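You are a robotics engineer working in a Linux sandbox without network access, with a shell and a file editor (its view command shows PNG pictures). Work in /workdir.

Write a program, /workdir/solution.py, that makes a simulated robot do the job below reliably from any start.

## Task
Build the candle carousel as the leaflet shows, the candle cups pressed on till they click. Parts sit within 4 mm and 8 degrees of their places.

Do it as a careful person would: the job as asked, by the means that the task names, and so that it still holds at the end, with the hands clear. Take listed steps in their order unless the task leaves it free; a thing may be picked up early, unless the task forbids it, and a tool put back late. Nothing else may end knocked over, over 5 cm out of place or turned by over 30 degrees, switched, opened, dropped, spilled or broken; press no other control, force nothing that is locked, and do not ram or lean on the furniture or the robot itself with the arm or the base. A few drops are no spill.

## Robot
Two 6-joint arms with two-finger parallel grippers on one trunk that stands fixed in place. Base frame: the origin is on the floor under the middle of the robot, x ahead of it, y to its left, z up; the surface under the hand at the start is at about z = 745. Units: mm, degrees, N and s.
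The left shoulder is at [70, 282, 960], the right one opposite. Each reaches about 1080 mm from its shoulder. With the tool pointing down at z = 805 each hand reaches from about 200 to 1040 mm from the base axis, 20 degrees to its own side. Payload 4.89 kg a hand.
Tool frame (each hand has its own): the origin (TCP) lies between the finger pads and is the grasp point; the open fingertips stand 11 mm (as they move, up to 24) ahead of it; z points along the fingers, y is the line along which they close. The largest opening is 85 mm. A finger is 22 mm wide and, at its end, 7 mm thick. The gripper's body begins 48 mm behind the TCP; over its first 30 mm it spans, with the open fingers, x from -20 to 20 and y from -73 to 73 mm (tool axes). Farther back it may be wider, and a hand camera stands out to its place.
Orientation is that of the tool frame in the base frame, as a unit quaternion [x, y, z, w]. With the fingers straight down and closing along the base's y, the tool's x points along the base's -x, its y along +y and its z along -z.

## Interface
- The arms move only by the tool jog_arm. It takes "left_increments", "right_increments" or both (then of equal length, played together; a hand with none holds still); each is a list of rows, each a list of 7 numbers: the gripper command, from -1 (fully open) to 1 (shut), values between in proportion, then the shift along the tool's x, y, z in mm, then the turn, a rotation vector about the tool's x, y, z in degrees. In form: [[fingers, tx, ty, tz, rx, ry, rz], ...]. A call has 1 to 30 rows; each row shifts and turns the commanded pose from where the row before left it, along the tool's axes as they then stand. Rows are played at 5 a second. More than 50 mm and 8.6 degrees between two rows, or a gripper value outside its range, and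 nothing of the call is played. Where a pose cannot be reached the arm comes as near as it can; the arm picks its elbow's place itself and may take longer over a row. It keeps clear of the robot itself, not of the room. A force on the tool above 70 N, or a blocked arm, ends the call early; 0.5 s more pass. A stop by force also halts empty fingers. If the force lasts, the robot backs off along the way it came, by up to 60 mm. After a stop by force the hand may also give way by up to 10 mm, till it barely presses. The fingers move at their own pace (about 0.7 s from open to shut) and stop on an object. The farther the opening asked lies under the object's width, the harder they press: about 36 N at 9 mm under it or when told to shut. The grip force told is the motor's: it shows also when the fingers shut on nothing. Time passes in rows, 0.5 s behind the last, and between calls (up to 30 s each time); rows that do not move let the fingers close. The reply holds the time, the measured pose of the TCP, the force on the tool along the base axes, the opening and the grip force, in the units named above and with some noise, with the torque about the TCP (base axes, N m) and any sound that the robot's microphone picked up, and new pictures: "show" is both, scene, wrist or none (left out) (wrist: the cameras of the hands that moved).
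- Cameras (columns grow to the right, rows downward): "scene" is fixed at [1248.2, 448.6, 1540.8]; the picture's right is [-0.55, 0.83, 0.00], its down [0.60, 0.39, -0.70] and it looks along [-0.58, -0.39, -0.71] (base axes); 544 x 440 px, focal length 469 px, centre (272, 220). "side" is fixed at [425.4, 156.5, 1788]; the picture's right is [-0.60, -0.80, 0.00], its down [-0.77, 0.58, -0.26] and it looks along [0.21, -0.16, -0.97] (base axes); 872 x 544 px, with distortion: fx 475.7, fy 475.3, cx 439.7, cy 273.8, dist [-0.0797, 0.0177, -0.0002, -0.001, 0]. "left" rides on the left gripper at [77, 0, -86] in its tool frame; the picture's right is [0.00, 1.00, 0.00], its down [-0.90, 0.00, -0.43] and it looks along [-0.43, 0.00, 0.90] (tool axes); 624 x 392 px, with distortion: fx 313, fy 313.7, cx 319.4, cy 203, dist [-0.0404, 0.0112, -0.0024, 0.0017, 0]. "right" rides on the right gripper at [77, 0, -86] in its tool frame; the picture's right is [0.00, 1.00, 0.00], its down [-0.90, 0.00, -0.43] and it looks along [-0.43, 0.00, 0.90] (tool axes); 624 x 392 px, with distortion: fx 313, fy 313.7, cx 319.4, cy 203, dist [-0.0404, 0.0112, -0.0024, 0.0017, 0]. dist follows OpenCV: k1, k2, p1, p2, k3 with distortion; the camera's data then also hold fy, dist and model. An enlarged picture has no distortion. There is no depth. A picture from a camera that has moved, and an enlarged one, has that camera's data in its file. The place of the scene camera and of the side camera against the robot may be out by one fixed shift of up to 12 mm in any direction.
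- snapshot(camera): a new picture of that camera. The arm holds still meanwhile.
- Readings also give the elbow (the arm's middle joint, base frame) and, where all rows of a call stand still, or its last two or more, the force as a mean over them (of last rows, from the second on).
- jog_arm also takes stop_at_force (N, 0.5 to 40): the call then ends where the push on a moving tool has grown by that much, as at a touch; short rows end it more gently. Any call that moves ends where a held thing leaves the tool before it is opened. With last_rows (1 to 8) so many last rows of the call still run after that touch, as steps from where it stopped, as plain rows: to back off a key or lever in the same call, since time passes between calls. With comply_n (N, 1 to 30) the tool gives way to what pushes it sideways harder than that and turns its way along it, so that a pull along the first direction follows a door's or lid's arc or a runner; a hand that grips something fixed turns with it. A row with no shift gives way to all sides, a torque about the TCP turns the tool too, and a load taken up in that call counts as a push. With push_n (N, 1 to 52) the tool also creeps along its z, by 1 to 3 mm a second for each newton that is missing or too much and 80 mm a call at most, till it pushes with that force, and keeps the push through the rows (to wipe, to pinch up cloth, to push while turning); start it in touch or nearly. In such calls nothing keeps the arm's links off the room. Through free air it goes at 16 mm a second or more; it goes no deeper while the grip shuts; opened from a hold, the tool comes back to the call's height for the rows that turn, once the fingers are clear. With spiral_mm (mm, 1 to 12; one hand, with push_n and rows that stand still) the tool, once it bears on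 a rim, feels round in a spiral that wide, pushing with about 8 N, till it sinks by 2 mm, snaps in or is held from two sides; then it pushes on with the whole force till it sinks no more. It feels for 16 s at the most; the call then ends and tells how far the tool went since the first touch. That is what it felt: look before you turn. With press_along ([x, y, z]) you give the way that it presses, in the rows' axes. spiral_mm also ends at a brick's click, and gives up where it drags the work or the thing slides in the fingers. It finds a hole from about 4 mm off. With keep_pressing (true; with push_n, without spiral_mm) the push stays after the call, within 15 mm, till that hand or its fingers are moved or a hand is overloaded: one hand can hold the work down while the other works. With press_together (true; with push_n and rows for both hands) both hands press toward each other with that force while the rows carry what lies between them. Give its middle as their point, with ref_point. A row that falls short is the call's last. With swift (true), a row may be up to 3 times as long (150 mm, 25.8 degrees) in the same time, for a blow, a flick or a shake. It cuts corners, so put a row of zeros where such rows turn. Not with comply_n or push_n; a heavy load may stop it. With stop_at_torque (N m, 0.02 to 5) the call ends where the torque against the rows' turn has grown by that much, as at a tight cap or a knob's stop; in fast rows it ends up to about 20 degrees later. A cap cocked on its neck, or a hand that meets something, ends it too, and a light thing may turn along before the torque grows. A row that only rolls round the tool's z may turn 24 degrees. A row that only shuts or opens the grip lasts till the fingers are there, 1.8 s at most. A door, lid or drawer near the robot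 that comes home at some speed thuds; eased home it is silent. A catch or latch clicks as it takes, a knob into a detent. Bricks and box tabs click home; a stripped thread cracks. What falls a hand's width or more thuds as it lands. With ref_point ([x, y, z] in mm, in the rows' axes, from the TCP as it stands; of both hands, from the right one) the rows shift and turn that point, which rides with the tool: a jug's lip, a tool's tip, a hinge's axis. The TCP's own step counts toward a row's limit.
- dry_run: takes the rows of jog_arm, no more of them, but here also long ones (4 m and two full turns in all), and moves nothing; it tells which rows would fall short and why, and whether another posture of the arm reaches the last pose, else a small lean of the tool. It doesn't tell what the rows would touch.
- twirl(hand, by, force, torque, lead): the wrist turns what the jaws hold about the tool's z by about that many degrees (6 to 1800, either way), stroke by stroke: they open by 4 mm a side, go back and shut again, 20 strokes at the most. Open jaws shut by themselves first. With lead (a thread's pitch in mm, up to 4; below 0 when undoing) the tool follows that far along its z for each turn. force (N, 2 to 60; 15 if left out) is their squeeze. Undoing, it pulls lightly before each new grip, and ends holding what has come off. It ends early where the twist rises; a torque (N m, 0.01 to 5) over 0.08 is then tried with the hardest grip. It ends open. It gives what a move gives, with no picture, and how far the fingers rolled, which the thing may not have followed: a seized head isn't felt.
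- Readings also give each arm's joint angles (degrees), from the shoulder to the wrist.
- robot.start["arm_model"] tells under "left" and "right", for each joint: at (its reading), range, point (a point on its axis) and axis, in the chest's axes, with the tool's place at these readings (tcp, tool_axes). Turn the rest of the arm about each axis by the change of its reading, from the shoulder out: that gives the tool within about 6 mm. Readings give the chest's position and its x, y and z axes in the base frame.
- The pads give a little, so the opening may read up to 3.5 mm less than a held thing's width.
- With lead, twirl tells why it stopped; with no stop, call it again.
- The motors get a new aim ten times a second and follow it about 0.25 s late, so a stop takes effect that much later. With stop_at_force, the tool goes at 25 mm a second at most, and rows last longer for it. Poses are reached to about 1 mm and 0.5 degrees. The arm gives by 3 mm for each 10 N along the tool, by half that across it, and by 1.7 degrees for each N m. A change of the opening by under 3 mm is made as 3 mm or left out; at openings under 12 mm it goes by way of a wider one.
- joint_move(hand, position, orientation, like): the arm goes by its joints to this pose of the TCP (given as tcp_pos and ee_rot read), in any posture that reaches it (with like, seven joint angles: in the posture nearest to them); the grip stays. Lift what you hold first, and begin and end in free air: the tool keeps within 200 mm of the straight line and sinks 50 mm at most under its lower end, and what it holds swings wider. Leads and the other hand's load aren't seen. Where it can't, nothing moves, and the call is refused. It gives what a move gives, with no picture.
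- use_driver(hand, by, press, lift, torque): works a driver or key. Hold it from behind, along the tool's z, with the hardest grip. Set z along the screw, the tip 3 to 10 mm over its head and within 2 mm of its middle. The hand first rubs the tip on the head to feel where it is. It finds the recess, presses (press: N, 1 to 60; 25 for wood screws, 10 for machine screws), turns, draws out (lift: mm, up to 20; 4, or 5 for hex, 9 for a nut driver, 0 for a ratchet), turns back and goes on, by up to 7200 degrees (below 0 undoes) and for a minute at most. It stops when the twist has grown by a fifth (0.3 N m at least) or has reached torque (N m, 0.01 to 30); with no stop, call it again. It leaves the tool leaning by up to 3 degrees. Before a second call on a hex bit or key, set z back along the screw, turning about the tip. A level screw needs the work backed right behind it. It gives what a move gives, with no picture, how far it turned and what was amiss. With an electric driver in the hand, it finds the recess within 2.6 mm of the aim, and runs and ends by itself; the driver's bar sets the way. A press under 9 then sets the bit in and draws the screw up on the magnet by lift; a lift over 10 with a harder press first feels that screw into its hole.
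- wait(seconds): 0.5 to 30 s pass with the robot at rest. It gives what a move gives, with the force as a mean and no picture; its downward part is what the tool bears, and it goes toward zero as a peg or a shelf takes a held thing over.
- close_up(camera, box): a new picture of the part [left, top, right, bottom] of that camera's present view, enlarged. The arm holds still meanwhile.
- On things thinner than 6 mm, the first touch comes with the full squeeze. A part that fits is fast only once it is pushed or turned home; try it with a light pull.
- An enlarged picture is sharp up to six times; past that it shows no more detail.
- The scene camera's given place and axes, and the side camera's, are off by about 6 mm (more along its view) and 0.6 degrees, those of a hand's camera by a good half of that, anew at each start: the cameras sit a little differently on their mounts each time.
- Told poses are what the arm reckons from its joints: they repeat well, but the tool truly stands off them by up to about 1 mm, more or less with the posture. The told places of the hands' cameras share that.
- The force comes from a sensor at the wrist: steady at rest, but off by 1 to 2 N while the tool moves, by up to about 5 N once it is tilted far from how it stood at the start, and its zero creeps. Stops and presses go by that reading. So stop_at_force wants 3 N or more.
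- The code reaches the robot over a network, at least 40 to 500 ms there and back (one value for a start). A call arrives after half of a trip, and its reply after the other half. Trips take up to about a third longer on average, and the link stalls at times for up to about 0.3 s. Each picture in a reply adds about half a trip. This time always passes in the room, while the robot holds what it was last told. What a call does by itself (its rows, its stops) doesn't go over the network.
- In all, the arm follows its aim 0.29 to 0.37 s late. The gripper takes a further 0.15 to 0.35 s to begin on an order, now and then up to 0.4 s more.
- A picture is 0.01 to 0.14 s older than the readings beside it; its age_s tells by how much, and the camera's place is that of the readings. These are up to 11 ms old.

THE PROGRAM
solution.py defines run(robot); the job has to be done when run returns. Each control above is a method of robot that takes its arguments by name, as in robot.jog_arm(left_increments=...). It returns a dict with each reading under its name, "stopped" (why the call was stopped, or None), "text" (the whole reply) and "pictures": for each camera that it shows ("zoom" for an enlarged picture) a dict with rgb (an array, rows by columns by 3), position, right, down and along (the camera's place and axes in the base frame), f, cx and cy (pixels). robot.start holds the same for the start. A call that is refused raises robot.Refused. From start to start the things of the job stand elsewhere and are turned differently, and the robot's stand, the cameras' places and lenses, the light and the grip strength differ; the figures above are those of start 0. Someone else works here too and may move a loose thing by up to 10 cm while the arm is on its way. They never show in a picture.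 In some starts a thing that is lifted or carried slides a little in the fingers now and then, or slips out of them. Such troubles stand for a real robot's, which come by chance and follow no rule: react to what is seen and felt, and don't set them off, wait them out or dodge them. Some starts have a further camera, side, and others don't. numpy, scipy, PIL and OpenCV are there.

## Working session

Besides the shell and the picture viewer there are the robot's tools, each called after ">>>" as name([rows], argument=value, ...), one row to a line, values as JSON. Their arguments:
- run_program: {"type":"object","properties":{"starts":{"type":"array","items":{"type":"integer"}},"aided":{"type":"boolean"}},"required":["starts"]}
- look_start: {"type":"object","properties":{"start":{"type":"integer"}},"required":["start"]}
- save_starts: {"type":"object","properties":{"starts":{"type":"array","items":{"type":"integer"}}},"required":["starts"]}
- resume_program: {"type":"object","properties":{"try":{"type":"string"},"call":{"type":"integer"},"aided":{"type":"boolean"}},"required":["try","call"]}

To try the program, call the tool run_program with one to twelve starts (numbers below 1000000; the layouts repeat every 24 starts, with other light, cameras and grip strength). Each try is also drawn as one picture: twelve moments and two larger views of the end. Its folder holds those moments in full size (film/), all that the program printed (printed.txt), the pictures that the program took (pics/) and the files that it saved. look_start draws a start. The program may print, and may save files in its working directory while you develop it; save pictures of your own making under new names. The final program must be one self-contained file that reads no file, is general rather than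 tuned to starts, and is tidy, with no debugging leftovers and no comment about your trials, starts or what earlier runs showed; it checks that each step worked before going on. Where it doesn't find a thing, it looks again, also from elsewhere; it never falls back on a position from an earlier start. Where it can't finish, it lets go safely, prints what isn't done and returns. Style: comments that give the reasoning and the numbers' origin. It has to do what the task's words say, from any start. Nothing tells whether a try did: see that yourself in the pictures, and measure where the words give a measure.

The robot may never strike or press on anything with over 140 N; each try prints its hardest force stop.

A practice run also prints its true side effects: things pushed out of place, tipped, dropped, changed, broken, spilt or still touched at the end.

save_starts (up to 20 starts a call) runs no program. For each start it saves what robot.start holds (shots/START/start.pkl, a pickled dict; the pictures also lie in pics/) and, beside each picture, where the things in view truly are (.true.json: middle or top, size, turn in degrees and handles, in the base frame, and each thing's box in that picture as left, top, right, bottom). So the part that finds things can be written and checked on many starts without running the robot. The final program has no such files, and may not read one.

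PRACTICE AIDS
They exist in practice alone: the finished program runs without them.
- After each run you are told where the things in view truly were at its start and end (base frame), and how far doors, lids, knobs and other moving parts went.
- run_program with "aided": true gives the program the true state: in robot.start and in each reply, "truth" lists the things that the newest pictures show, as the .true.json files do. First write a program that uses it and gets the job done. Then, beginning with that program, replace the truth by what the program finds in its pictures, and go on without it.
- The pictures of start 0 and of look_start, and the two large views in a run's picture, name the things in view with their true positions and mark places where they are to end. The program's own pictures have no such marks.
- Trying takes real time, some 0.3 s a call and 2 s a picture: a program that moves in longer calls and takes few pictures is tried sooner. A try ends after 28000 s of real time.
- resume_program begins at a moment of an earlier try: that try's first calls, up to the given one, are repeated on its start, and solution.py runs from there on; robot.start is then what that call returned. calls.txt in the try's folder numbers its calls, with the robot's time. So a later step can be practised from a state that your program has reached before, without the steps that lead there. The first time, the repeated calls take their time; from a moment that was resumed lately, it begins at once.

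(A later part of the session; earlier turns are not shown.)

```bash
cd /workdir && cat src/i_plan.py
```

```text
# ---------------------------------------------------------------------------------------------
# Choosing a grasp that serves both to take a part and to put it somewhere.
# ---------------------------------------------------------------------------------------------

# The turns about its z axis that leave a part as it was; round parts are tried every 15 degrees.
SPINS = {kind: np.arange(0, 360, {**PEG_PERIOD, "vane": 360}.get(kind, 15)) for kind in KIT}
# The widest stretch of a round part that the pads can get at: its diameter, and from and to which height.
BANDS = {"cup": (21, 7.5, 21), "spindle": (5, 30, 137), "turntable": (18, 6, 23), "tree": (21.8, 12, 20),
         "candle": (13.8, 1, 46), "hub": (19.8, 6, 23.5), "finial": (18, 0.7, 11)}


class Grasp:
    """hold: the part's pose in the tool's frame. Grasps of a family differ only in where the pads lie."""

    def __init__(self, hold, width, opening, cost=0.0, family=0):
        self.hold, self.width, self.opening, self.cost, self.family = hold, width, opening, cost, family
        self.pitch = angle_between(hold[:3, 2], -Z)


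def grip_sites(kind):
    """Rows (frame with y along the line of closing, width, the points that pads can bear on, pitches)."""
    if kind == "vane":  # The sides of the block; or its top and bottom, if it lies on its side.
        return [(shift(7.5 * Z) @ turn(X, roll) @ turn(Z, side), width,
                 np.array(corners(np.arange(-7, 7.1), [0], np.arange(-half, half + 0.1))), range(-180, 180, 15))
                for roll, width, half in ((0, 11.1, 7), (90, 15, 5)) for side in (0, 180)]
    width, low, high = BANDS[kind]
    line = np.array(corners([0], [0], np.arange(low, high + 0.1)))
    steepest = 45 if kind in PEG_PERIOD else 90
    return [(np.eye(4), width, line, range(-steepest, steepest + 1, 15))]


def pad_places(points, width, patch, rot):
    """A few ways to lay the pads on a patch at one pitch, as (shift in the tool's frame, cost).

    The cost falls as the pads cover more. Besides the best way, there are those that
    give up some of it to keep the fingertips back from whatever the part lies on.
    """
    tip, patch, points = fingertip(width), move(rot, patch), move(rot, points)
    shifts = np.array(corners(np.arange(-10 - patch[:, 0].max(), 10 - patch[:, 0].min()), [0],
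                              tip - np.arange(patch[:, 2].min() + 2, patch[:, 2].max() + 12)))
    shifts = shifts[::len(shifts) // 1500 + 1]
    x, _, z = (patch + shifts[:, None]).transpose(2, 0, 1)
    covered = np.clip(np.minimum.reduce([11 - np.abs(x), tip - 0.5 - z, z - tip + 38]) / 3, 0, 1)
    size = covered.sum(1) ** (0.5 if len(patch) > 120 else 1)
    costs = 24 / np.clip(size, 1, 22) + 0.04 * np.abs(np.sum(covered * x, 1) / (covered.sum(1) + 1e-6))
    # Nothing that stands out beyond the patch may lie under a pad, and nothing may reach the palm.
    proud = points[np.abs(np.abs(points[:, 1]) - width / 2 - 8.5) < 8]
    x, _, z = (proud + shifts[:, None]).transpose(2, 0, 1)
    costs[np.any((np.abs(x) < 12) & (z < tip + 1), 1) | (size < 4.5)] = np.inf
    x, _, z = (points[::5] + shifts[:, None]).transpose(2, 0, 1)
    costs[np.any((np.abs(x) < 26) & (z < -40), 1)] = np.inf
    ahead = [side for side in move(rot, [X, -X, Z, -Z]) if side[2] > 0.1]
    chosen = {int(np.argmin(costs - weight * shifts @ side)) for side in ahead for weight in (0.01, 0.12, 0.25, 0.45, 1)}
    return [(shifts[k], costs[k]) for k in sorted(chosen) if np.isfinite(costs[k])]


@functools.lru_cache(None)
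def grasps(kind):
    """All grasps of a kind of part. At no pitch the fingers come straight down on it."""
    shape, found, family = SHAPES[kind], [], 0
    for frame, width, patch, pitches in grip_sites(kind):
        for pitch, spin in itertools.product(pitches, range(0, PEG_PERIOD.get(kind, 15), 15)):
            family += 1
            rot, own = turn(Y, 180 + pitch), turn(Z, spin) @ inv(frame)
            steep = 0.4 * min(abs(pitch) / 45, 1.5) ** 2
            for at, cost in pad_places(move(own, shape.points), width, patch, rot):
                hold = shift(at) @ rot @ own
                for opening in (round(width + 13), round(width + 7)):
                    if gripper(opening).distance(move(hold, shape.points)).min() > 1:
                        found.append(Grasp(hold, width, opening, cost + steep, family))
    return found


def crowding(gaps):
    """The cost of working with so little room."""
    return np.where(gaps < TIGHTEST, np.inf, np.maximum(5.5 - gaps, 0) ** 2 / 10)


class Stance:
    """A tool pose with a part at a target, and the straight moves from there into free air, loaded and open."""

    def __init__(self, grasp, target, tool, lift, retreat):
        self.grasp, self.target, self.tool, self.lift, self.retreat = grasp, target, tool, lift, retreat


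class Stances:
    """For each grasp, the tool poses that have a part at any of some targets, and their costs.

    Costs start from what is quick to tell and only rise, so the slow tests are run on the cheapest alone.
    """

    def __init__(self, room, arm, part, options, targets, penalties=0.0, wanted=True):
        self.room, self.arm, self.part, self.options = room, arm, part, options
        self.spins = len(SPINS[part.kind])
        self.poses = np.array([t @ turn(Z, a) for t in targets for a in SPINS[part.kind]])
        self.tools = self.poses @ np.array([inv(g.hold) for g in options])[:, None]
        good = (self.tools[..., 2, 2] < 0.05) & np.reshape(wanted, (-1, 1))
        good[good] = room.elbow_room(arm, self.tools[good]) > MARGIN
        self.gaps = np.full(good.shape, -99.0)
        for opening in {g.opening for g in options}:
            some = good & [[g.opening == opening] for g in options]
            self.gaps[some] = room.ground.nearest(move_each(self.tools[some], gripper(opening).corners), 6) + GROUND_GRACE
        self.gaps = np.minimum(self.gaps, [[(g.opening - g.width) / 2] for g in options])
        # An upright tool, a bent elbow and a wrist near its middle leave the most room for corrections.
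        q = arm.kin.solve(self.tools[good])[0]
        self.costs = np.full(good.shape, np.inf)
        self.costs[good] = (0.3 * (angle_between(self.tools[good][:, :3, 2], -Z) / 45) ** 2 + np.maximum(35 - q[:, 2], 0) / 20
                            + 0.3 * np.abs(q[:, 5]) / 180 + np.maximum(np.abs(q[:, 5]) - 160, 0) / 10
                            + np.maximum(np.abs(q[:, 4] - 90) - 50, 0) / 20)
        self.costs += np.repeat(np.broadcast_to(penalties, len(targets)), self.spins)
        self.totals = self.costs + crowding(self.gaps)
        self.tested, self.found = np.zeros(good.shape, bool), {}

    def settle(self, g):
        """The cheapest stance with one grasp if it has passed all tests; else runs the next test and gives None."""
        room, arm, part, grasp = self.room, self.arm, self.part, self.options[g]
        k = int(self.totals[g].argmin())
        if (g, k) in self.found:
            return self.found[g, k]
        others = room.things(part)
        if not self.tested[g, k]:
            some = [i for i in np.argsort(self.totals[g]) if np.isfinite(self.totals[g, i]) and not self.tested[g, i]][:10]
            self.tested[g, some] = True
            gap = room.gaps(arm, self.tools[g, some], grasp.opening, things=others)
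        else:
            some, tool, there = k, self.tools[g, k], Thing(part.kind, part.shape, self.poses[k])
            lift, gap = room.shaft(arm, tool, Z, grasp.width, others, (part, grasp.hold), [t for t in others if there.touches(t)])
            retreat, open_gap = None, -99.0
            # Open fingers leave in the plane of their pads: as steeply as that allows, or else backward.
            for way in (unit(Z - tool[2, 1] * tool[:3, 1]), -tool[:3, 2]):
                if gap >= TIGHTEST > open_gap:
                    retreat, open_gap = room.shaft(arm, tool, way, grasp.opening, others + [there])
            gap = min(gap, open_gap)
            self.found[g, k] = Stance(grasp, k // self.spins, tool, lift, retreat)
        self.gaps[g, some] = np.minimum(self.gaps[g, some], gap)
        self.totals[g] = self.costs[g] + crowding(self.gaps[g])
        return None


def cheapest(ends, limit=np.inf):
    """The cost and the stances of the best grasp for all these ends of a move, or None if it is over the limit."""
    options = ends[0].options
    own, families = np.array([g.cost for g in options]), np.array([g.family for g in options])
    weary = np.zeros(len(options))
    for _ in range(700):
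        totals = own + sum(end.totals.min(1) for end in ends)
        g = int(np.argmin(np.where(totals < limit, totals + weary, np.inf)))
        if not totals[g] < limit:
            break
        stances = list(itertools.takewhile(bool, (end.settle(g) for end in ends)))
        if len(stances) == len(ends):
            return totals[g], stances
        # A grasp that holds up is tested to the end. Like grasps fail alike, so other families get a turn first.
        weary[families == families[g]] += 0.03
        weary[g] = max(weary[g] - 0.15, -0.5)
    return None


def plan_move(room, part, options, targets, penalties, handicaps):
    """(arm, stance for taking, stance for putting) to get a part to one of the targets, or None."""
    t = part.pose
    if part.kind not in (*PEG_PERIOD, "vane"):
        t = t @ turn(Z, heading(t[2, :3]))  # One of the spins then has the fingers close level.
    best, limit = None, np.inf
    for arm, handicap in sorted(handicaps.items(), key=lambda item: item[1]):
        takes = Stances(room, arm, part, options, [t])
        puts = Stances(room, arm, part, options, targets, penalties, np.isfinite(takes.totals).any(1))
        result = cheapest([takes, puts], limit - handicap)
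        if result:
            best, limit = (arm, *result[1]), result[0] + handicap
    return best


def lay_bys(room, part, rest, base):
    """Poses in which to put a part down on free spots of the mat for a new grasp, and their costs."""
    grid = move(room.mat, corners(np.arange(-120, 81, 20), np.arange(-380, 381, 20), [0]))
    taken = np.vstack([move(thing.pose, thing.shape.points[::7]) for thing in room.things(part)])
    free = np.array([norm(taken[:, :2] - spot[:2]).min() for spot in grid])
    away = norm(grid - base.pose[:3, 3])
    costs = np.maximum(75 - free, 0) / 20 + np.abs(away - 200) / 100
    costs[(free < norm(move(rest, part.shape.corners - part.shape.middle)[:, :2]).max() + 8) | (away < 150)] = np.inf
    yaws = np.arange(0, 360, 30) if part.kind in (*PEG_PERIOD, "vane") or rest[2, 2] < 0.9 else [0]
    lying = shift(-move(rest, part.shape.middle) * [1, 1, 0] - move(rest, part.shape.corners)[:, 2].min() * Z) @ rest
    poses, penalties = [], []
    while np.isfinite(costs).any() and len(poses) < 8 * len(yaws):
        spot, cost = grid[costs.argmin()], costs.min()
        costs[norm(grid - spot) < 70] = np.inf
        for yaw in yaws:
            poses.append(shift(spot) @ turn(Z, yaw) @ lying)
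            # The next grasp comes from the part's top (or its bottom, if that is up), which had best lean toward the robot.
            top = poses[-1][:3, 2] * (1 if rest[2, 2] > -0.5 else -1)
            penalties.append(cost + 2 * (1 + np.dot(top[:2], unit(spot[:2]))))
    return poses, penalties
```

```bash
cd /workdir && cat src/j_bench.py
```

```text
# ---------------------------------------------------------------------------------------------
# Looking round the bench, and keeping the room's model true to it.
# ---------------------------------------------------------------------------------------------

# In the leaflet's order: what each kind goes on, its seats there, and how far it slides to get home.
SEATS = {"cup": ("base", [shift(ring(PIN_CIRCLE, a, BASE_TOP)) for a in (0, 120, 240)], 6),
         "spindle": ("base", [shift(BASE_TOP * Z)], BUSH_TOP - BASE_TOP),
         "turntable": ("spindle", [shift(COLLAR_TOP * Z) @ turn(Z, 60)], 140 - COLLAR_TOP),
         "tree": ("turntable", [shift(ring(PEG_CIRCLE, a, 6)) for a in (0, 120, 240)], 9),
         "candle": ("cup", [shift(9 * Z)], 12),
         "hub": ("spindle", [shift(122 * Z) @ turn(Z, 30)], 18),
         "vane": ("hub", [turn(Z, a) @ shift([TAB_CIRCLE, 0, 6]) for a in range(0, 360, 60)], 12),
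         "finial": ("hub", [shift(24 * Z)], 8)}
WORKTOP = np.array([(-195, -530), (260, 500)])  # where parts can lie within reach, in the mat's frame


class Impasse(Exception):
    """The job cannot be finished."""


def seat_pose(kind, parent, seat):
    return parent.pose @ SEATS[kind][1][seat]


def first_sight(robot, arms):
    """The mat's pose from the first pictures; failing that, from new ones with the hands higher and tipped outward."""
    pictures = robot.start["pictures"]
    for _ in range(3):
        views = {name: whole_view(picture) for name, picture in pictures.items()}
        mat = find_mat(list(views.values()))
        if mat is not None:
            return fit(MAT + BASE.placed(BASE_ON_MAT), mat, [views[arm.name] for arm in arms],
                       belief((10, 10, 1), (0.1, 0.1, 1.5)), 15)
        for arm in arms:
            arm.go(shift(40 * Z) @ arm.aim @ turn(Y, -8))
        pictures = {name: robot.snapshot(camera=name)["pictures"][name] for name in pictures}
    raise Impasse("the mat with the kit is nowhere to be seen")


class Bench:
    """Only one arm is out over the mat at a time; the other one waits, drawn back."""

    def __init__(self, robot):
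        self.arms = [Arm(robot, name) for name in ("left", "right")]
        self.room = Room(self.arms, first_sight(robot, self.arms))
        self.base = Thing("base", BASE, self.room.mat @ BASE_ON_MAT)
        self.room.parts.append(self.base)
        self.ready, self.active = [], None  # the arms whose cameras are calibrated, and the one that is out
        self.random = np.random.default_rng(2)

    # Getting about

    def travel(self, arm, goal, opening=None):
        """Takes the tool through free air to the goal. Tells whether there was a way."""
        arm.withdraw()
        path = self.room.route(arm, goal, max(opening or 0, arm.opening))
        if path and not arm.jog(path, opening):
            raise Setback(f"the {arm.name} arm was stopped on its way", arm.at[:3, 3])
        return bool(path)

    def enter(self, arm, tool, way, height, opening=None):
        """Goes to free air along `way` from a tool pose, and from there in to that height over it."""
        self.use(arm)
        if not self.travel(arm, shift(way) @ tool, opening):
            raise Setback(f"the {arm.name} arm finds no way")
        arm.way_out = arm.aim
        if norm(way) > height and not arm.creep(shift(height * unit(way)) @ tool):
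            raise Setback("something is in the hand's way", tool[:3, 3])

    def park(self, arm):
        toward = heading(self.room.mat[:3, 3] - arm.kin.shoulder)
        for reach, part, height in itertools.product((370, 430, 500), (0.3, 0.6, 1), (1080, 1020)):
            place = arm.kin.shoulder * [1, 1, 0] + ring(reach, part * toward, height)
            if self.travel(arm, shift(place) @ leaning(0, 0, part * toward), 0):
                return

    def use(self, arm):
        if self.active not in (None, arm):
            self.park(self.active)
        self.active = arm

    def arm_for(self, point, loyalty=80.0):
        """The nearer arm; the one that is out stays at work unless it is that much farther off."""
        if self.active and self.active.held:
            return self.active
        return min(self.ready, key=lambda arm: norm(point - arm.kin.shoulder) - loyalty * (arm is self.active))

    def views_of(self, arm, points, count, but=(), turns=None, **options):
        """Pictures of these points from different sides."""
        self.use(arm)
        arm.withdraw()
        toward = heading(points.mean(0) - arm.kin.shoulder)
        turns = turns or [leaning(toward, tilt, toward) for tilt in (10, 0, 30)]
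        tools = self.room.outlooks(arm, points, turns, count, arm.opening, but, **options)
        tools.sort(key=lambda tool: norm(tool[:3, 3] - arm.aim[:3, 3]))
        return [arm.look(points) for tool in tools if self.travel(arm, tool)]

    # Getting started

    def feel(self, arm, base):
        """The base's pose with its height as a fingertip finds it, and how sure that height is.

        Pictures alone leave a doubt of about 1 mm between the base's height and the camera's.
        """
        toward = heading(base[:3, 3] - arm.kin.shoulder)
        tool = shift(base[:3, 3] + ring(-40, toward, BASE_TOP + fingertip(0))) @ leaning(0, 0, toward)
        way, gap = self.room.shaft(arm, shift(15 * Z) @ tool, Z, 0, self.room.things())
        if gap >= TIGHTEST:
            self.enter(arm, tool, way + 15 * Z, 5, 0)
            if not arm.creep(shift(-5 * Z) @ tool, 3, 1) and abs(arm.at[2, 3] - tool[2, 3]) < 3:
                return shift((arm.at[2, 3] - tool[2, 3]) * Z) @ base, 0.1
        return base, 3

    def calibrate(self, arm):
        """Learns how a hand's camera sits, with the hand turned and tipped every way over the base."""
        toward, views = heading(self.base.centre - arm.kin.shoulder), []
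        for tilt, roll in ((30, 0), (10, 90), (15, 170), (0, 0), (10, -90), (30, -110)):
            views += self.views_of(arm, self.base.outline(9), 1, [self.base], [leaning(toward, tilt, toward - roll)])
        if len(views) < 3:
            return
        mount, base = fit_mount(self.base.pose, 3, views)
        if support(BASE, base, views) < 0.55:
            self.find_base(views)
            return
        mount, base = fit_mount(*self.feel(arm, base), views)
        if not self.ready:
            self.base.pose = base
            self.room.lay_out(shift((base[2, 3] - self.room.mat[2, 3]) * Z) @ self.room.mat)
        arm.mount, arm.tint = mount, mat_tint(views, self.room.mat, self.room.blockers())
        if norm(self.base.pose[:3, 3] - base[:3, 3]) < 3:  # Any more than that, and the base has been moved.
            arm.bias = self.base.pose[:3, 3] - base[:3, 3]
        else:
            self.base.pose = base
        self.ready.append(arm)

    def get_bearings(self):
        for arm in self.arms:
            self.park(arm)
        for arm in self.arms * 2:
            if arm not in self.ready and norm(self.base.centre - arm.kin.shoulder) < 1060:
                self.calibrate(arm)
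        if not self.ready:
            raise Impasse("no hand camera gets a clear view of the base")
        mat = self.room.mat
        behind = move(mat, corners(np.linspace(180, 400, 3), np.linspace(-300, 300, 5), (0, 220)))
        for arm in self.ready[::-1]:
            turns = [leaning(heading(behind.mean(0) - arm.kin.shoulder), tilt, heading(mat[:3, 0])) for tilt in (30, 15)]
            leaflet = find_leaflet(self.views_of(arm, behind, 3, turns=turns, distances=(450, 550)), mat)
            if leaflet:
                self.room.leaflet = leaflet
                break
        views = self.sweep()
        whole = join([MAT] + [shape.placed(t) for shape, t in FIXTURES])
        self.room.lay_out(fit(whole, mat, views, belief((5, 5, 0.02), (0.01, 0.01, 1)), 8, [(BASE, self.base.pose)]))
        # The spindle has too little colour to be found by it, so its holder is the first place to look.
        self.room.parts.append(Thing("spindle", SHAPES["spindle"], self.room.mat @ FIXTURES[-1][1]))
        self.review(views, *WORKTOP, self.room.parts[-1])
        if not self.missing().get("spindle"):
            self.room.clutter = SHAPES["candle"].high[2] + 6

    # Loose parts

    def loose(self, kind=None):
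        return [p for p in self.room.parts if p is not self.base and not p.parent and kind in (None, p.kind)]

    def missing(self):
        """How many of each kind are unaccounted for."""
        known = [p.kind for p in self.room.parts] + [arm.held[0].kind for arm in self.arms if arm.held]
        return {kind: n - known.count(kind) for kind, n in KIT.items() if n > known.count(kind)}

    def sweep(self, jitter=0.0):
        """Pictures of the whole worktop, two of each of twelve overlapping tiles."""
        mat, views = self.room.mat, []
        tile = np.array(corners(np.linspace(-85, 85, 4), np.linspace(-140, 140, 4), (0, 30)))
        tiles = [move(mat, tile + [x, y, 0] + jitter * self.random.uniform(-1, 1, 3) * [1, 1, 0])
                 for y in (-390, -140, 110, 360) for x in (-130, 10, 150)]
        for arm in sorted(self.ready, key=lambda arm: arm is not self.active):
            for points in tiles:
                if self.arm_for(points.mean(0), 0) is arm:
                    toward = heading(points.mean(0) - arm.kin.shoulder)
                    turns = [leaning(toward, tilt, heading(mat[:3, 0])) for tilt in (0, 15, 30)]
                    views += self.views_of(arm, points, 2, turns=turns, distances=(300, 380))
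        return views

    def review(self, views, low, high, doubted=None):
        """Brings the loose parts up to date with the views, and looks for missing ones in a box of the mat's frame.

        A part is struck off if its colour has gone; the doubted one is unless its edges are confirmed too.
        """
        loose = self.loose()
        finder = Finder(self.room, views, loose)
        for part in loose:
            best = finder.best_views(part.centre)
            clear = [view for view in best if view.sees(part.outline(), finder.known).mean() > 0.8]
            if len(clear) >= 2 or part is doubted:
                seen = finder.refine(part.kind, part.pose, best)
                if seen:
                    part.pose = seen.pose
                elif part is doubted or finder.judge(part.kind, part.pose, clear).colour < 0.15:
                    self.room.parts.remove(part)
        if self.missing():
            found = Finder(self.room, views).find(self.missing(), low, high)
            self.room.parts += [Thing(seen.kind, SHAPES[seen.kind], seen.pose) for seen in found]
        for part in self.loose():
            self.adopt(part)

    def scan(self, point, radius, doubted=None):
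        """Looks over the worktop round a point."""
        local = move(inv(self.room.mat), point)
        middle = np.clip(local[:2], *WORKTOP)
        low, high = np.clip([middle - radius, middle + radius], *WORKTOP)
        points = move(self.room.mat, corners(*np.linspace(low, high, 3).T, (0, np.clip(local[2], 20, 150))))
        self.review(self.views_of(self.arm_for(point), points, 3), low, high, doubted)

    def search(self, kind):
        """Looks for a missing part all over the worktop, and then closely wherever its colour shows."""
        views = self.sweep(40)
        self.review(views, *WORKTOP)
        for seed in list(itertools.islice(Finder(self.room, views).seeds(TELLING_PAINT[kind], *WORKTOP), 5)):
            if kind in self.missing():
                self.scan(seed, 45)

    # The carousel

    def free_seats(self, kind):
        on, seats, _ = SEATS[kind]
        return [(parent, seat) for parent in self.room.parts for seat in range(len(seats))
                if parent.kind == on and (parent.parent or parent is self.base)
                and not any((p.kind, p.parent, p.seat) == (kind, parent, seat) for p in self.room.parts)]

    def mount(self, part, parent, seat):
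        """Enters a part as being in its seat. Only a disc keeps the turn that it was seen to have."""
        part.parent, part.seat = parent, seat
        if part.kind not in PEG_PERIOD:
            self.room.set_pose(part, seat_pose(part.kind, parent, seat))

    @staticmethod
    def sits(kind, t, seat):
        """Whether a part at this pose is home, well within the 4 mm and 8 degrees asked for."""
        miss = inv(seat) @ t
        askew = np.degrees(norm(rotvec(miss))) if kind == "vane" else angle_between(miss[:3, 2], Z)
        return abs(miss[2, 3]) < 2.2 and norm(miss[:2, 3]) < 3.5 and askew < 6.5

    def adopt(self, part):
        """A loose part that is seen in a free seat belongs to the carousel."""
        for parent, seat in self.free_seats(part.kind):
            if self.sits(part.kind, part.pose, seat_pose(part.kind, parent, seat)):
                self.mount(part, parent, seat)

    def follow(self, thing, views, reach=3.0):
        """Measures anew where a piece of the carousel is: the base slides, the spindle leans and the discs spin."""
        fixed = [p for p in self.room.parts if p.parent is thing and "spindle" not in (p.kind, thing.kind)]
        shape = join([thing.shape] + [p.shape.placed(inv(thing.pose) @ p.pose) for p in fixed])
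        blockers = self.room.blockers(thing, *fixed)
        guess, prior = thing.pose, belief((3, 3, 0.02), (0.01, 0.01, 3))
        if thing.parent:
            guess, prior = seat_pose(thing.kind, thing.parent, thing.seat), belief((2, 2, 0.4), (1, 1, 3))
            guess = guess @ turn(Z, heading((inv(guess) @ thing.pose)[:3, 0]))
        t = fit(shape, guess, views, prior, reach, blockers, np.zeros(3), thing.pose)
        if thing.kind in PEG_PERIOD or reach > 3:
            half = 180 if fixed else PEG_PERIOD.get(thing.kind, 120) // 2
            spin = max(range(-half, half, 3), key=lambda a: support(shape, t @ turn(Z, a), views[:2], blockers, 1.2) - abs(a) / 5000)
            t = fit(shape, guess @ turn(Z, spin), views, prior, 2, blockers, np.zeros(3), t @ turn(Z, spin))
        if support(shape, t, views, blockers) < 0.45:
            return False
        self.room.set_pose(thing, t)
        return True

    def find_base(self, views):
        """Finds the base by its colour after it has been moved, by up to 100 mm or a little more."""
        steps = np.arange(-126, 127, 6)
        poses = np.array([shift(move(self.room.mat, [x, y, 0]) - self.room.mat[:3, 3]) for x in steps for y in steps]) @ self.base.pose
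        finder = Finder(self.room, views, [p for p in self.room.parts if p is self.base or p.parent])
        before = self.base.pose
        self.room.set_pose(self.base, poses[finder.colour(BASE, poses, views)[0].argmax()])
        if not self.follow(self.base, views, 8):
            self.room.set_pose(self.base, before)

    def verify(self, part):
        """Looks closely at a part that ought to be in its seat. If it is not, it counts as loose or as missing."""
        parent, arm = part.parent, self.arm_for(part.centre)
        points = part.outline(12) if parent is self.base else np.vstack([part.outline(), parent.outline()])
        views = self.views_of(arm, points, 2, [part, parent])
        for last in (False, True):
            self.follow(parent, views)
            if part.kind in ("spindle", *PEG_PERIOD):
                self.follow(part, views)
            seen = Finder(self.room, views, [part]).refine(part.kind, part.pose, views, 2)
            if seen.edges > 0.4 and self.sits(part.kind, seen.pose, seat_pose(part.kind, parent, part.seat)):
                return True
            if not last:
                views += self.views_of(arm, part.outline(15), 3, [part])
        self.room.parts = [p for p in self.room.parts if not p.rides_on(part)]
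        part.parent = part.seat = None
        self.scan(part.centre, 60, part)
        return part.parent is not None

    def inspect(self):
        """Goes over the whole carousel, from the base up. Tells whether all its parts are still in their seats."""
        built = [p for p in self.room.parts if p.parent]
        points = np.vstack([p.outline() for p in [self.base, *built]])
        views = self.views_of(self.arm_for(self.base.centre), points, 4, [self.base, *built])
        if not self.follow(self.base, views):
            self.find_base(views)
        sound = True
        for part in sorted(built, key=lambda p: list(SEATS).index(p.kind)):
            if part.kind == "cup" or part not in self.room.parts:  # A cup that has clicked stays on.
                continue
            if part.kind in ("spindle", *PEG_PERIOD):
                self.follow(part, views)
            seen = Finder(self.room, views, [part]).refine(part.kind, part.pose, views, 2)
            if seen.edges < 0.4 or not self.sits(part.kind, seen.pose, seat_pose(part.kind, part.parent, part.seat)):
                sound &= self.verify(part)
        return sound
```

```bash
cd /workdir && cat src/k_job.py
```

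```text
# ---------------------------------------------------------------------------------------------
# Building.
# ---------------------------------------------------------------------------------------------

GIVE = 0.3  # mm that the arm gives along the tool for each newton

# How a part may be put down for a new grasp, the best way first. A vane that is upside down or on its
# side can't be laid down right side up, as a finger would be under it; it is stood on its end.
LAY_BY_RESTS = {"cup": [np.eye(4), RESTS["cup"][3]], "spindle": RESTS["spindle"][1:], "vane": [RESTS["vane"][0], ON_END]}


class Job(Bench):
    def __init__(self, robot):
        super().__init__(robot)
        self.regrasp = False  # whether the part in the hand is to be put down again

    def lacking(self):
        """The kinds that are not yet all in the carousel, in the leaflet's order, with how many are not."""
        built = [p.kind for p in self.room.parts if p.parent]
        return {kind: KIT[kind] - built.count(kind) for kind in SEATS if built.count(kind) < KIT[kind]}

    def seat_targets(self, kind):
        """The free seats, their poses and their costs. Far seats go first, as fewer grasps reach them."""
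        seats = self.free_seats(kind)
        poses = [seat_pose(kind, *seat) for seat in seats]
        ranges = np.array([min(norm(t[:3, 3] - arm.kin.shoulder) for arm in self.ready) for t in poses])
        return seats, poses, (ranges.max() - ranges) / 60

    def lay_by_targets(self, part):
        """Sets of poses, with costs, to put a part down in; the last one has it lie the way it did."""
        for rest in LAY_BY_RESTS.get(part.kind, [np.eye(4)]) + [pose(part.pose[:3, :3])]:
            poses, penalties = lay_bys(self.room, part, rest, self.base)
            if poses:
                yield poses, penalties

    def fetch(self, kind):
        """Takes up one more part of a kind, with a grasp that can seat it if there is one."""
        if not self.loose(kind):
            self.search(kind)
        if not self.loose(kind):
            raise Setback(f"no {kind} can be found")
        # First what lies on the carousel, and then what the arm that is out can take.
        part = min(self.loose(kind), key=lambda p: (p.tries, norm(p.centre - self.base.centre) > 100,
                                                    self.arm_for(p.centre) is not self.active, -p.centre[2]))
        part.tries += 1
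        arm, was = self.arm_for(part.centre), part.centre
        local = move(inv(self.room.mat), was)
        views = self.views_of(arm, part.outline(22), 3, [part])
        self.review(views, local - 60, local + 60, part)
        near = [p for p in self.loose(kind) if p is part or norm(p.centre - was) < 30]
        if not near:
            raise Setback(f"a {kind} is no longer where it was", was)
        part = min(near, key=lambda p: norm(p.centre - was))
        handicaps = {other: 1.5 * (other is not arm) for other in self.ready}
        # A cup is pressed on hard, and under that load a leaning arm would give way sideways.
        options = [g for g in grasps(kind) if kind != "cup" or g.pitch < 20]
        plan = plan_move(self.room, part, options, *self.seat_targets(kind)[1:], handicaps)
        self.regrasp = not plan
        for poses, penalties in self.lay_by_targets(part):
            plan = plan or plan_move(self.room, part, grasps(kind), poses, penalties, handicaps)
        if not plan:
            raise Setback(f"a {kind} lies where no grasp gets at it")
        self.pick(plan[0], part, plan[1])

    def pick(self, arm, part, stance):
        grasp, blockers = stance.grasp, self.room.blockers(part)
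        part.pose = stance.tool @ grasp.hold
        self.enter(arm, stance.tool, stance.retreat, 35, grasp.opening)
        # A last look: the part may have been moved, and from here the arm's own errors cancel.
        view = arm.look(part.outline(8))
        t = fit(part.shape, part.pose, [view], belief(0.6, 1), 2, blockers)
        if len(visible_edges(part.shape, t, view, blockers)[0]) > 30 and support(part.shape, t, [view], blockers) < 0.35:
            raise Setback(f"a {part.kind} is no longer where it was", part.centre)
        tool = t @ inv(grasp.hold)
        arm.creep(tool, 6, 4)
        short = (inv(arm.at) @ tool)[:3, 3]
        if norm(short) > 2.5:
            raise Setback("something is in the fingers' way", part.centre)
        arm.grip(0)
        if not -3.7 < arm.opening - grasp.width < 2:
            arm.grip(grasp.opening)
            raise Setback(f"the fingers have not shut squarely on a {part.kind}", part.centre)
        self.room.parts.remove(part)
        part.tries = 0
        arm.held, arm.grasp = (part, shift(short * [1, 0, 1]) @ grasp.hold), grasp  # The fingers have centred it.
        arm.way_out = shift(stance.lift) @ tool
        arm.withdraw()
        self.check_hold(arm)

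    def check_hold(self, arm, also=np.zeros((0, 3))):
        """Measures how the part lies in the fingers. Gives the picture, which shows the points in `also` too."""
        part, hold = arm.held
        view = arm.look(np.vstack([move(arm.at @ hold, 1.1 * part.shape.corners), also]))
        shape, tool = part.shape, view.tool
        view.blockers = [(fingers(round(arm.opening) - 2), tool)]  # Edges that graze a pad show poorly.
        pads = np.array([0, 0, fingertip(arm.opening) - 7])
        guess, pivot = tool @ hold, move(inv(hold), pads)
        if part.kind in PEG_PERIOD:  # A disc rolls a little as the pads close on its boss.
            guess = max((guess @ turn(Z, a) for a in sorted(range(-20, 21, 2), key=abs)), key=lambda t: support(shape, t, [view]))
        # Between the pads a part can slide in their plane and turn about the line of closing, and little else.
        # One picture tells little along its line of sight, so the plainer story wins unless it fits clearly worse.
        plumb = tool @ turn(Y, -np.degrees(np.arctan2(tool[2, 0], -tool[2, 2])))
        firm, sagged = belief((0.7, 0.5, 0.7), 1, tool), belief((0.7, 0.5, 5), 1, plumb)
        swung = belief((3, 0.5, 5), (1.5, 15, 1.5), plumb)
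        poses = [fit(shape, guess, [view], prior, reach, pivot=pivot) for prior, reach in ((firm, 2), (sagged, 5), (swung, 5))]
        scores = [support(shape, t, [view], slack=0.35) for t in poses]
        if max(scores) < 0.6:
            starts = [tool @ shift([x, 0, z]) @ turn_about(pads, Y, a) @ hold
                      for x, z, a in corners(range(-9, 10, 3), range(-6, 16, 3), range(-30, 31, 10))]
            start = max(starts, key=lambda t: support(shape, t, [view], slack=1.5))
            poses.append(fit(shape, guess, [view], swung, 3, pivot=pivot, start=start))
            scores.append(support(shape, poses[-1], [view], slack=0.35))
        t = poses[int(np.argmax(np.maximum(scores, 0.3) + [0.13, 0.09, 0, 0][:len(scores)]))]
        arm.held = (part, inv(tool) @ t)
        view.blockers.append((shape, t))
        return view

    def stance_for(self, arm, targets, penalties=0.0):
        """The best way to have the part in the hand at one of the targets, or None."""
        part, hold = arm.held
        grasp = Grasp(hold, arm.grasp.width, arm.grasp.opening)
        result = cheapest([Stances(self.room, arm, part, [grasp], targets, penalties)])
        return result and result[1][0]

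    def let_go(self, arm, stance):
        """Opens the fingers, once the arm no longer presses, and takes the hand away."""
        if arm.force[2] > 3:
            arm.go(shift(GIVE * (arm.force[2] - 1.5) * Z) @ arm.aim)
        (part, hold), arm.held = arm.held, None
        part.pose, part.tries = arm.at @ hold, 0
        self.room.parts.append(part)
        arm.grip(stance.grasp.opening)
        arm.way_out = shift(stance.retreat) @ arm.aim

    def put_down(self, arm):
        """Puts the part in the hand down on a free spot of the mat."""
        part = arm.held[0]
        stance = next(filter(None, (self.stance_for(arm, *targets) for targets in self.lay_by_targets(part))), None)
        if not stance:
            raise Impasse(f"there is no place to put a {part.kind} down")
        self.enter(arm, stance.tool, stance.lift, 25)
        if part.tries < 3:
            part.tries += 1
            self.check_hold(arm)
        tool = stance.tool @ stance.grasp.hold @ inv(arm.held[1])
        if arm.creep(shift(5 * Z) @ tool, 5):
            arm.creep(shift(-8 * Z) @ tool, 4, 1.5)
        self.let_go(arm, stance)
        arm.withdraw()

    def insert(self, arm):
        """Seats the part in the hand."""
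        part = arm.held[0]
        part.tries += 1
        seats, poses, penalties = self.seat_targets(part.kind)
        stance = part.tries <= 4 and self.stance_for(arm, poses, penalties)
        if not stance:
            self.regrasp, part.tries = True, 0
            return
        parent, seat = seats[stance.target]
        depth = SEATS[part.kind][2]
        mouth = move(poses[stance.target], np.array(corners((-18, 18), (-18, 18), (depth - 12, depth + 4))))
        toward = heading(parent.centre - arm.kin.shoulder)
        turns = [stance.tool] + [leaning(toward, tilt, toward) for tilt in (0, 25)]
        views = self.views_of(arm, np.vstack([parent.outline(5), mouth]), 2, [parent], turns)
        if not self.follow(parent, views):
            raise Setback(f"the {parent.kind} is not as it was", parent.centre)
        stance = self.stance_for(arm, [seat_pose(part.kind, parent, seat)])
        if not stance:
            return
        home = inv(parent.pose) @ stance.tool @ stance.grasp.hold
        self.enter(arm, stance.tool, stance.lift, depth + 14)
        self.follow(parent, views + [self.check_hold(arm, mouth)])
        home = parent.pose @ home
        change = offset(home @ inv(arm.held[1]), stance.tool)
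        if norm(change[:3]) > 5 or np.degrees(norm(change[3:])) > 5:
            return  # The part has slid, so the way in has to be planned anew.
        if not self.push_home(arm, home, depth):
            return
        self.let_go(arm, stance)
        self.mount(part, parent, seat)
        arm.withdraw()
        if part.kind != "cup" and not self.verify(part):
            raise Setback(f"a {part.kind} has not stayed in its seat", part.centre)

    def push_home(self, arm, home, depth):
        """Slides the part in the hand to its pose `home` from `depth` mm above. Tells whether it got there."""
        def tool_at(height):
            return home @ shift(height * Z) @ inv(arm.held[1])

        def height():
            return (inv(home) @ arm.at @ arm.held[1])[2, 3]

        # The chamfers take up about 2 mm. A repeated try aims a little to one side, another one each time.
        tries = arm.held[0].tries
        home = shift(ring(1.2 * (tries > 2), self.random.uniform(0, 360))) @ home
        if not arm.go(tool_at(depth + 10), stop_at_force=6) or not arm.creep(tool_at(depth + 2), 6, 3):
            return False
        if depth > 40 and arm.creep(tool_at(depth - 10), 6, 2):
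            arm.creep(tool_at(10))  # Once threaded, a long way is gone faster.
        if arm.held[0].kind != "cup":
            for force in (5, 8, 12):
                arm.creep(tool_at(-5), force, 2)
                if height() < 1.5:
                    return True
            return False
        arm.creep(tool_at(-5), 5, 2)
        if height() > depth + 0.5:
            return False
        # A cup's catch holds it 3 to 5 mm high. Aiming below the seat loads the arm like a spring, up to about 60 N.
        for under in (3, 6, 9, 12, 14):
            arm.go(tool_at(-under), 2)
            clicked = "snap" in arm.text or "click" in arm.text
            if clicked or arm.stopped or arm.force[2] > 55:
                break
        arm.go(tool_at(0), 3)
        if not clicked:
            self.check_hold(arm)
        return clicked or height() < 1.5

    def recover(self, setback):
        """Takes stock after a setback: first of the carousel, if that may have suffered, then of the loose parts."""
        if self.active:
            self.active.withdraw()
        if setback.near is not None:
            if norm((setback.near - self.base.centre)[:2]) < 170:
                self.inspect()
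            self.scan(setback.near, 130)

    def build(self):
        """Each round does what comes next for the carousel as it is seen to be, so mishaps are made good."""
        self.get_bearings()
        setback, idle, fewest = None, 0, sum(KIT.values())
        while idle < 24:  # rounds since the carousel last grew; a part takes two, or four with a new grasp
            try:
                idle, lacking, last, setback = idle + 1, self.lacking(), setback, None
                if sum(lacking.values()) < fewest:
                    idle, fewest = 0, sum(lacking.values())
                if last:
                    self.recover(last)
                elif self.active.held and (self.regrasp or self.active.held[0].kind != next(iter(lacking))):
                    self.put_down(self.active)
                elif self.active.held:
                    self.insert(self.active)
                elif lacking:
                    self.fetch(next(iter(lacking)))
                elif self.inspect():
                    return
            except Setback as trouble:
                setback = trouble
                print(f"Setback: {trouble}.")
        raise Impasse("the tries for the next part are used up")

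    def finish(self):
        """Puts down what is still held and takes the hands clear."""
        arm = self.active
        for _ in range(4):
            try:
                if arm and arm.held:
                    self.put_down(arm)
                if arm:
                    self.park(arm)
                return
            except (Setback, Impasse):
                if arm.held and arm.way_out is None:  # Failing a free spot, straight down onto whatever is there.
                    top, arm.held = arm.aim, None
                    arm.creep(shift((self.room.mat[2, 3] - top[2, 3]) * Z) @ top, 4)
                    arm.grip(arm.grasp.opening)
                    arm.way_out = top


def run(robot):
    job = None
    try:
        job = Job(robot)
        job.build()
        print("The carousel is built.")
    except (Impasse, Setback, robot.Refused) as reason:
        left = ", ".join(f"{n} x {kind}" for kind, n in (job.lacking() if job else KIT).items())
        print(f"Not done, as {reason}. Not in the carousel: {left}.")
    if job:
        job.finish()
```

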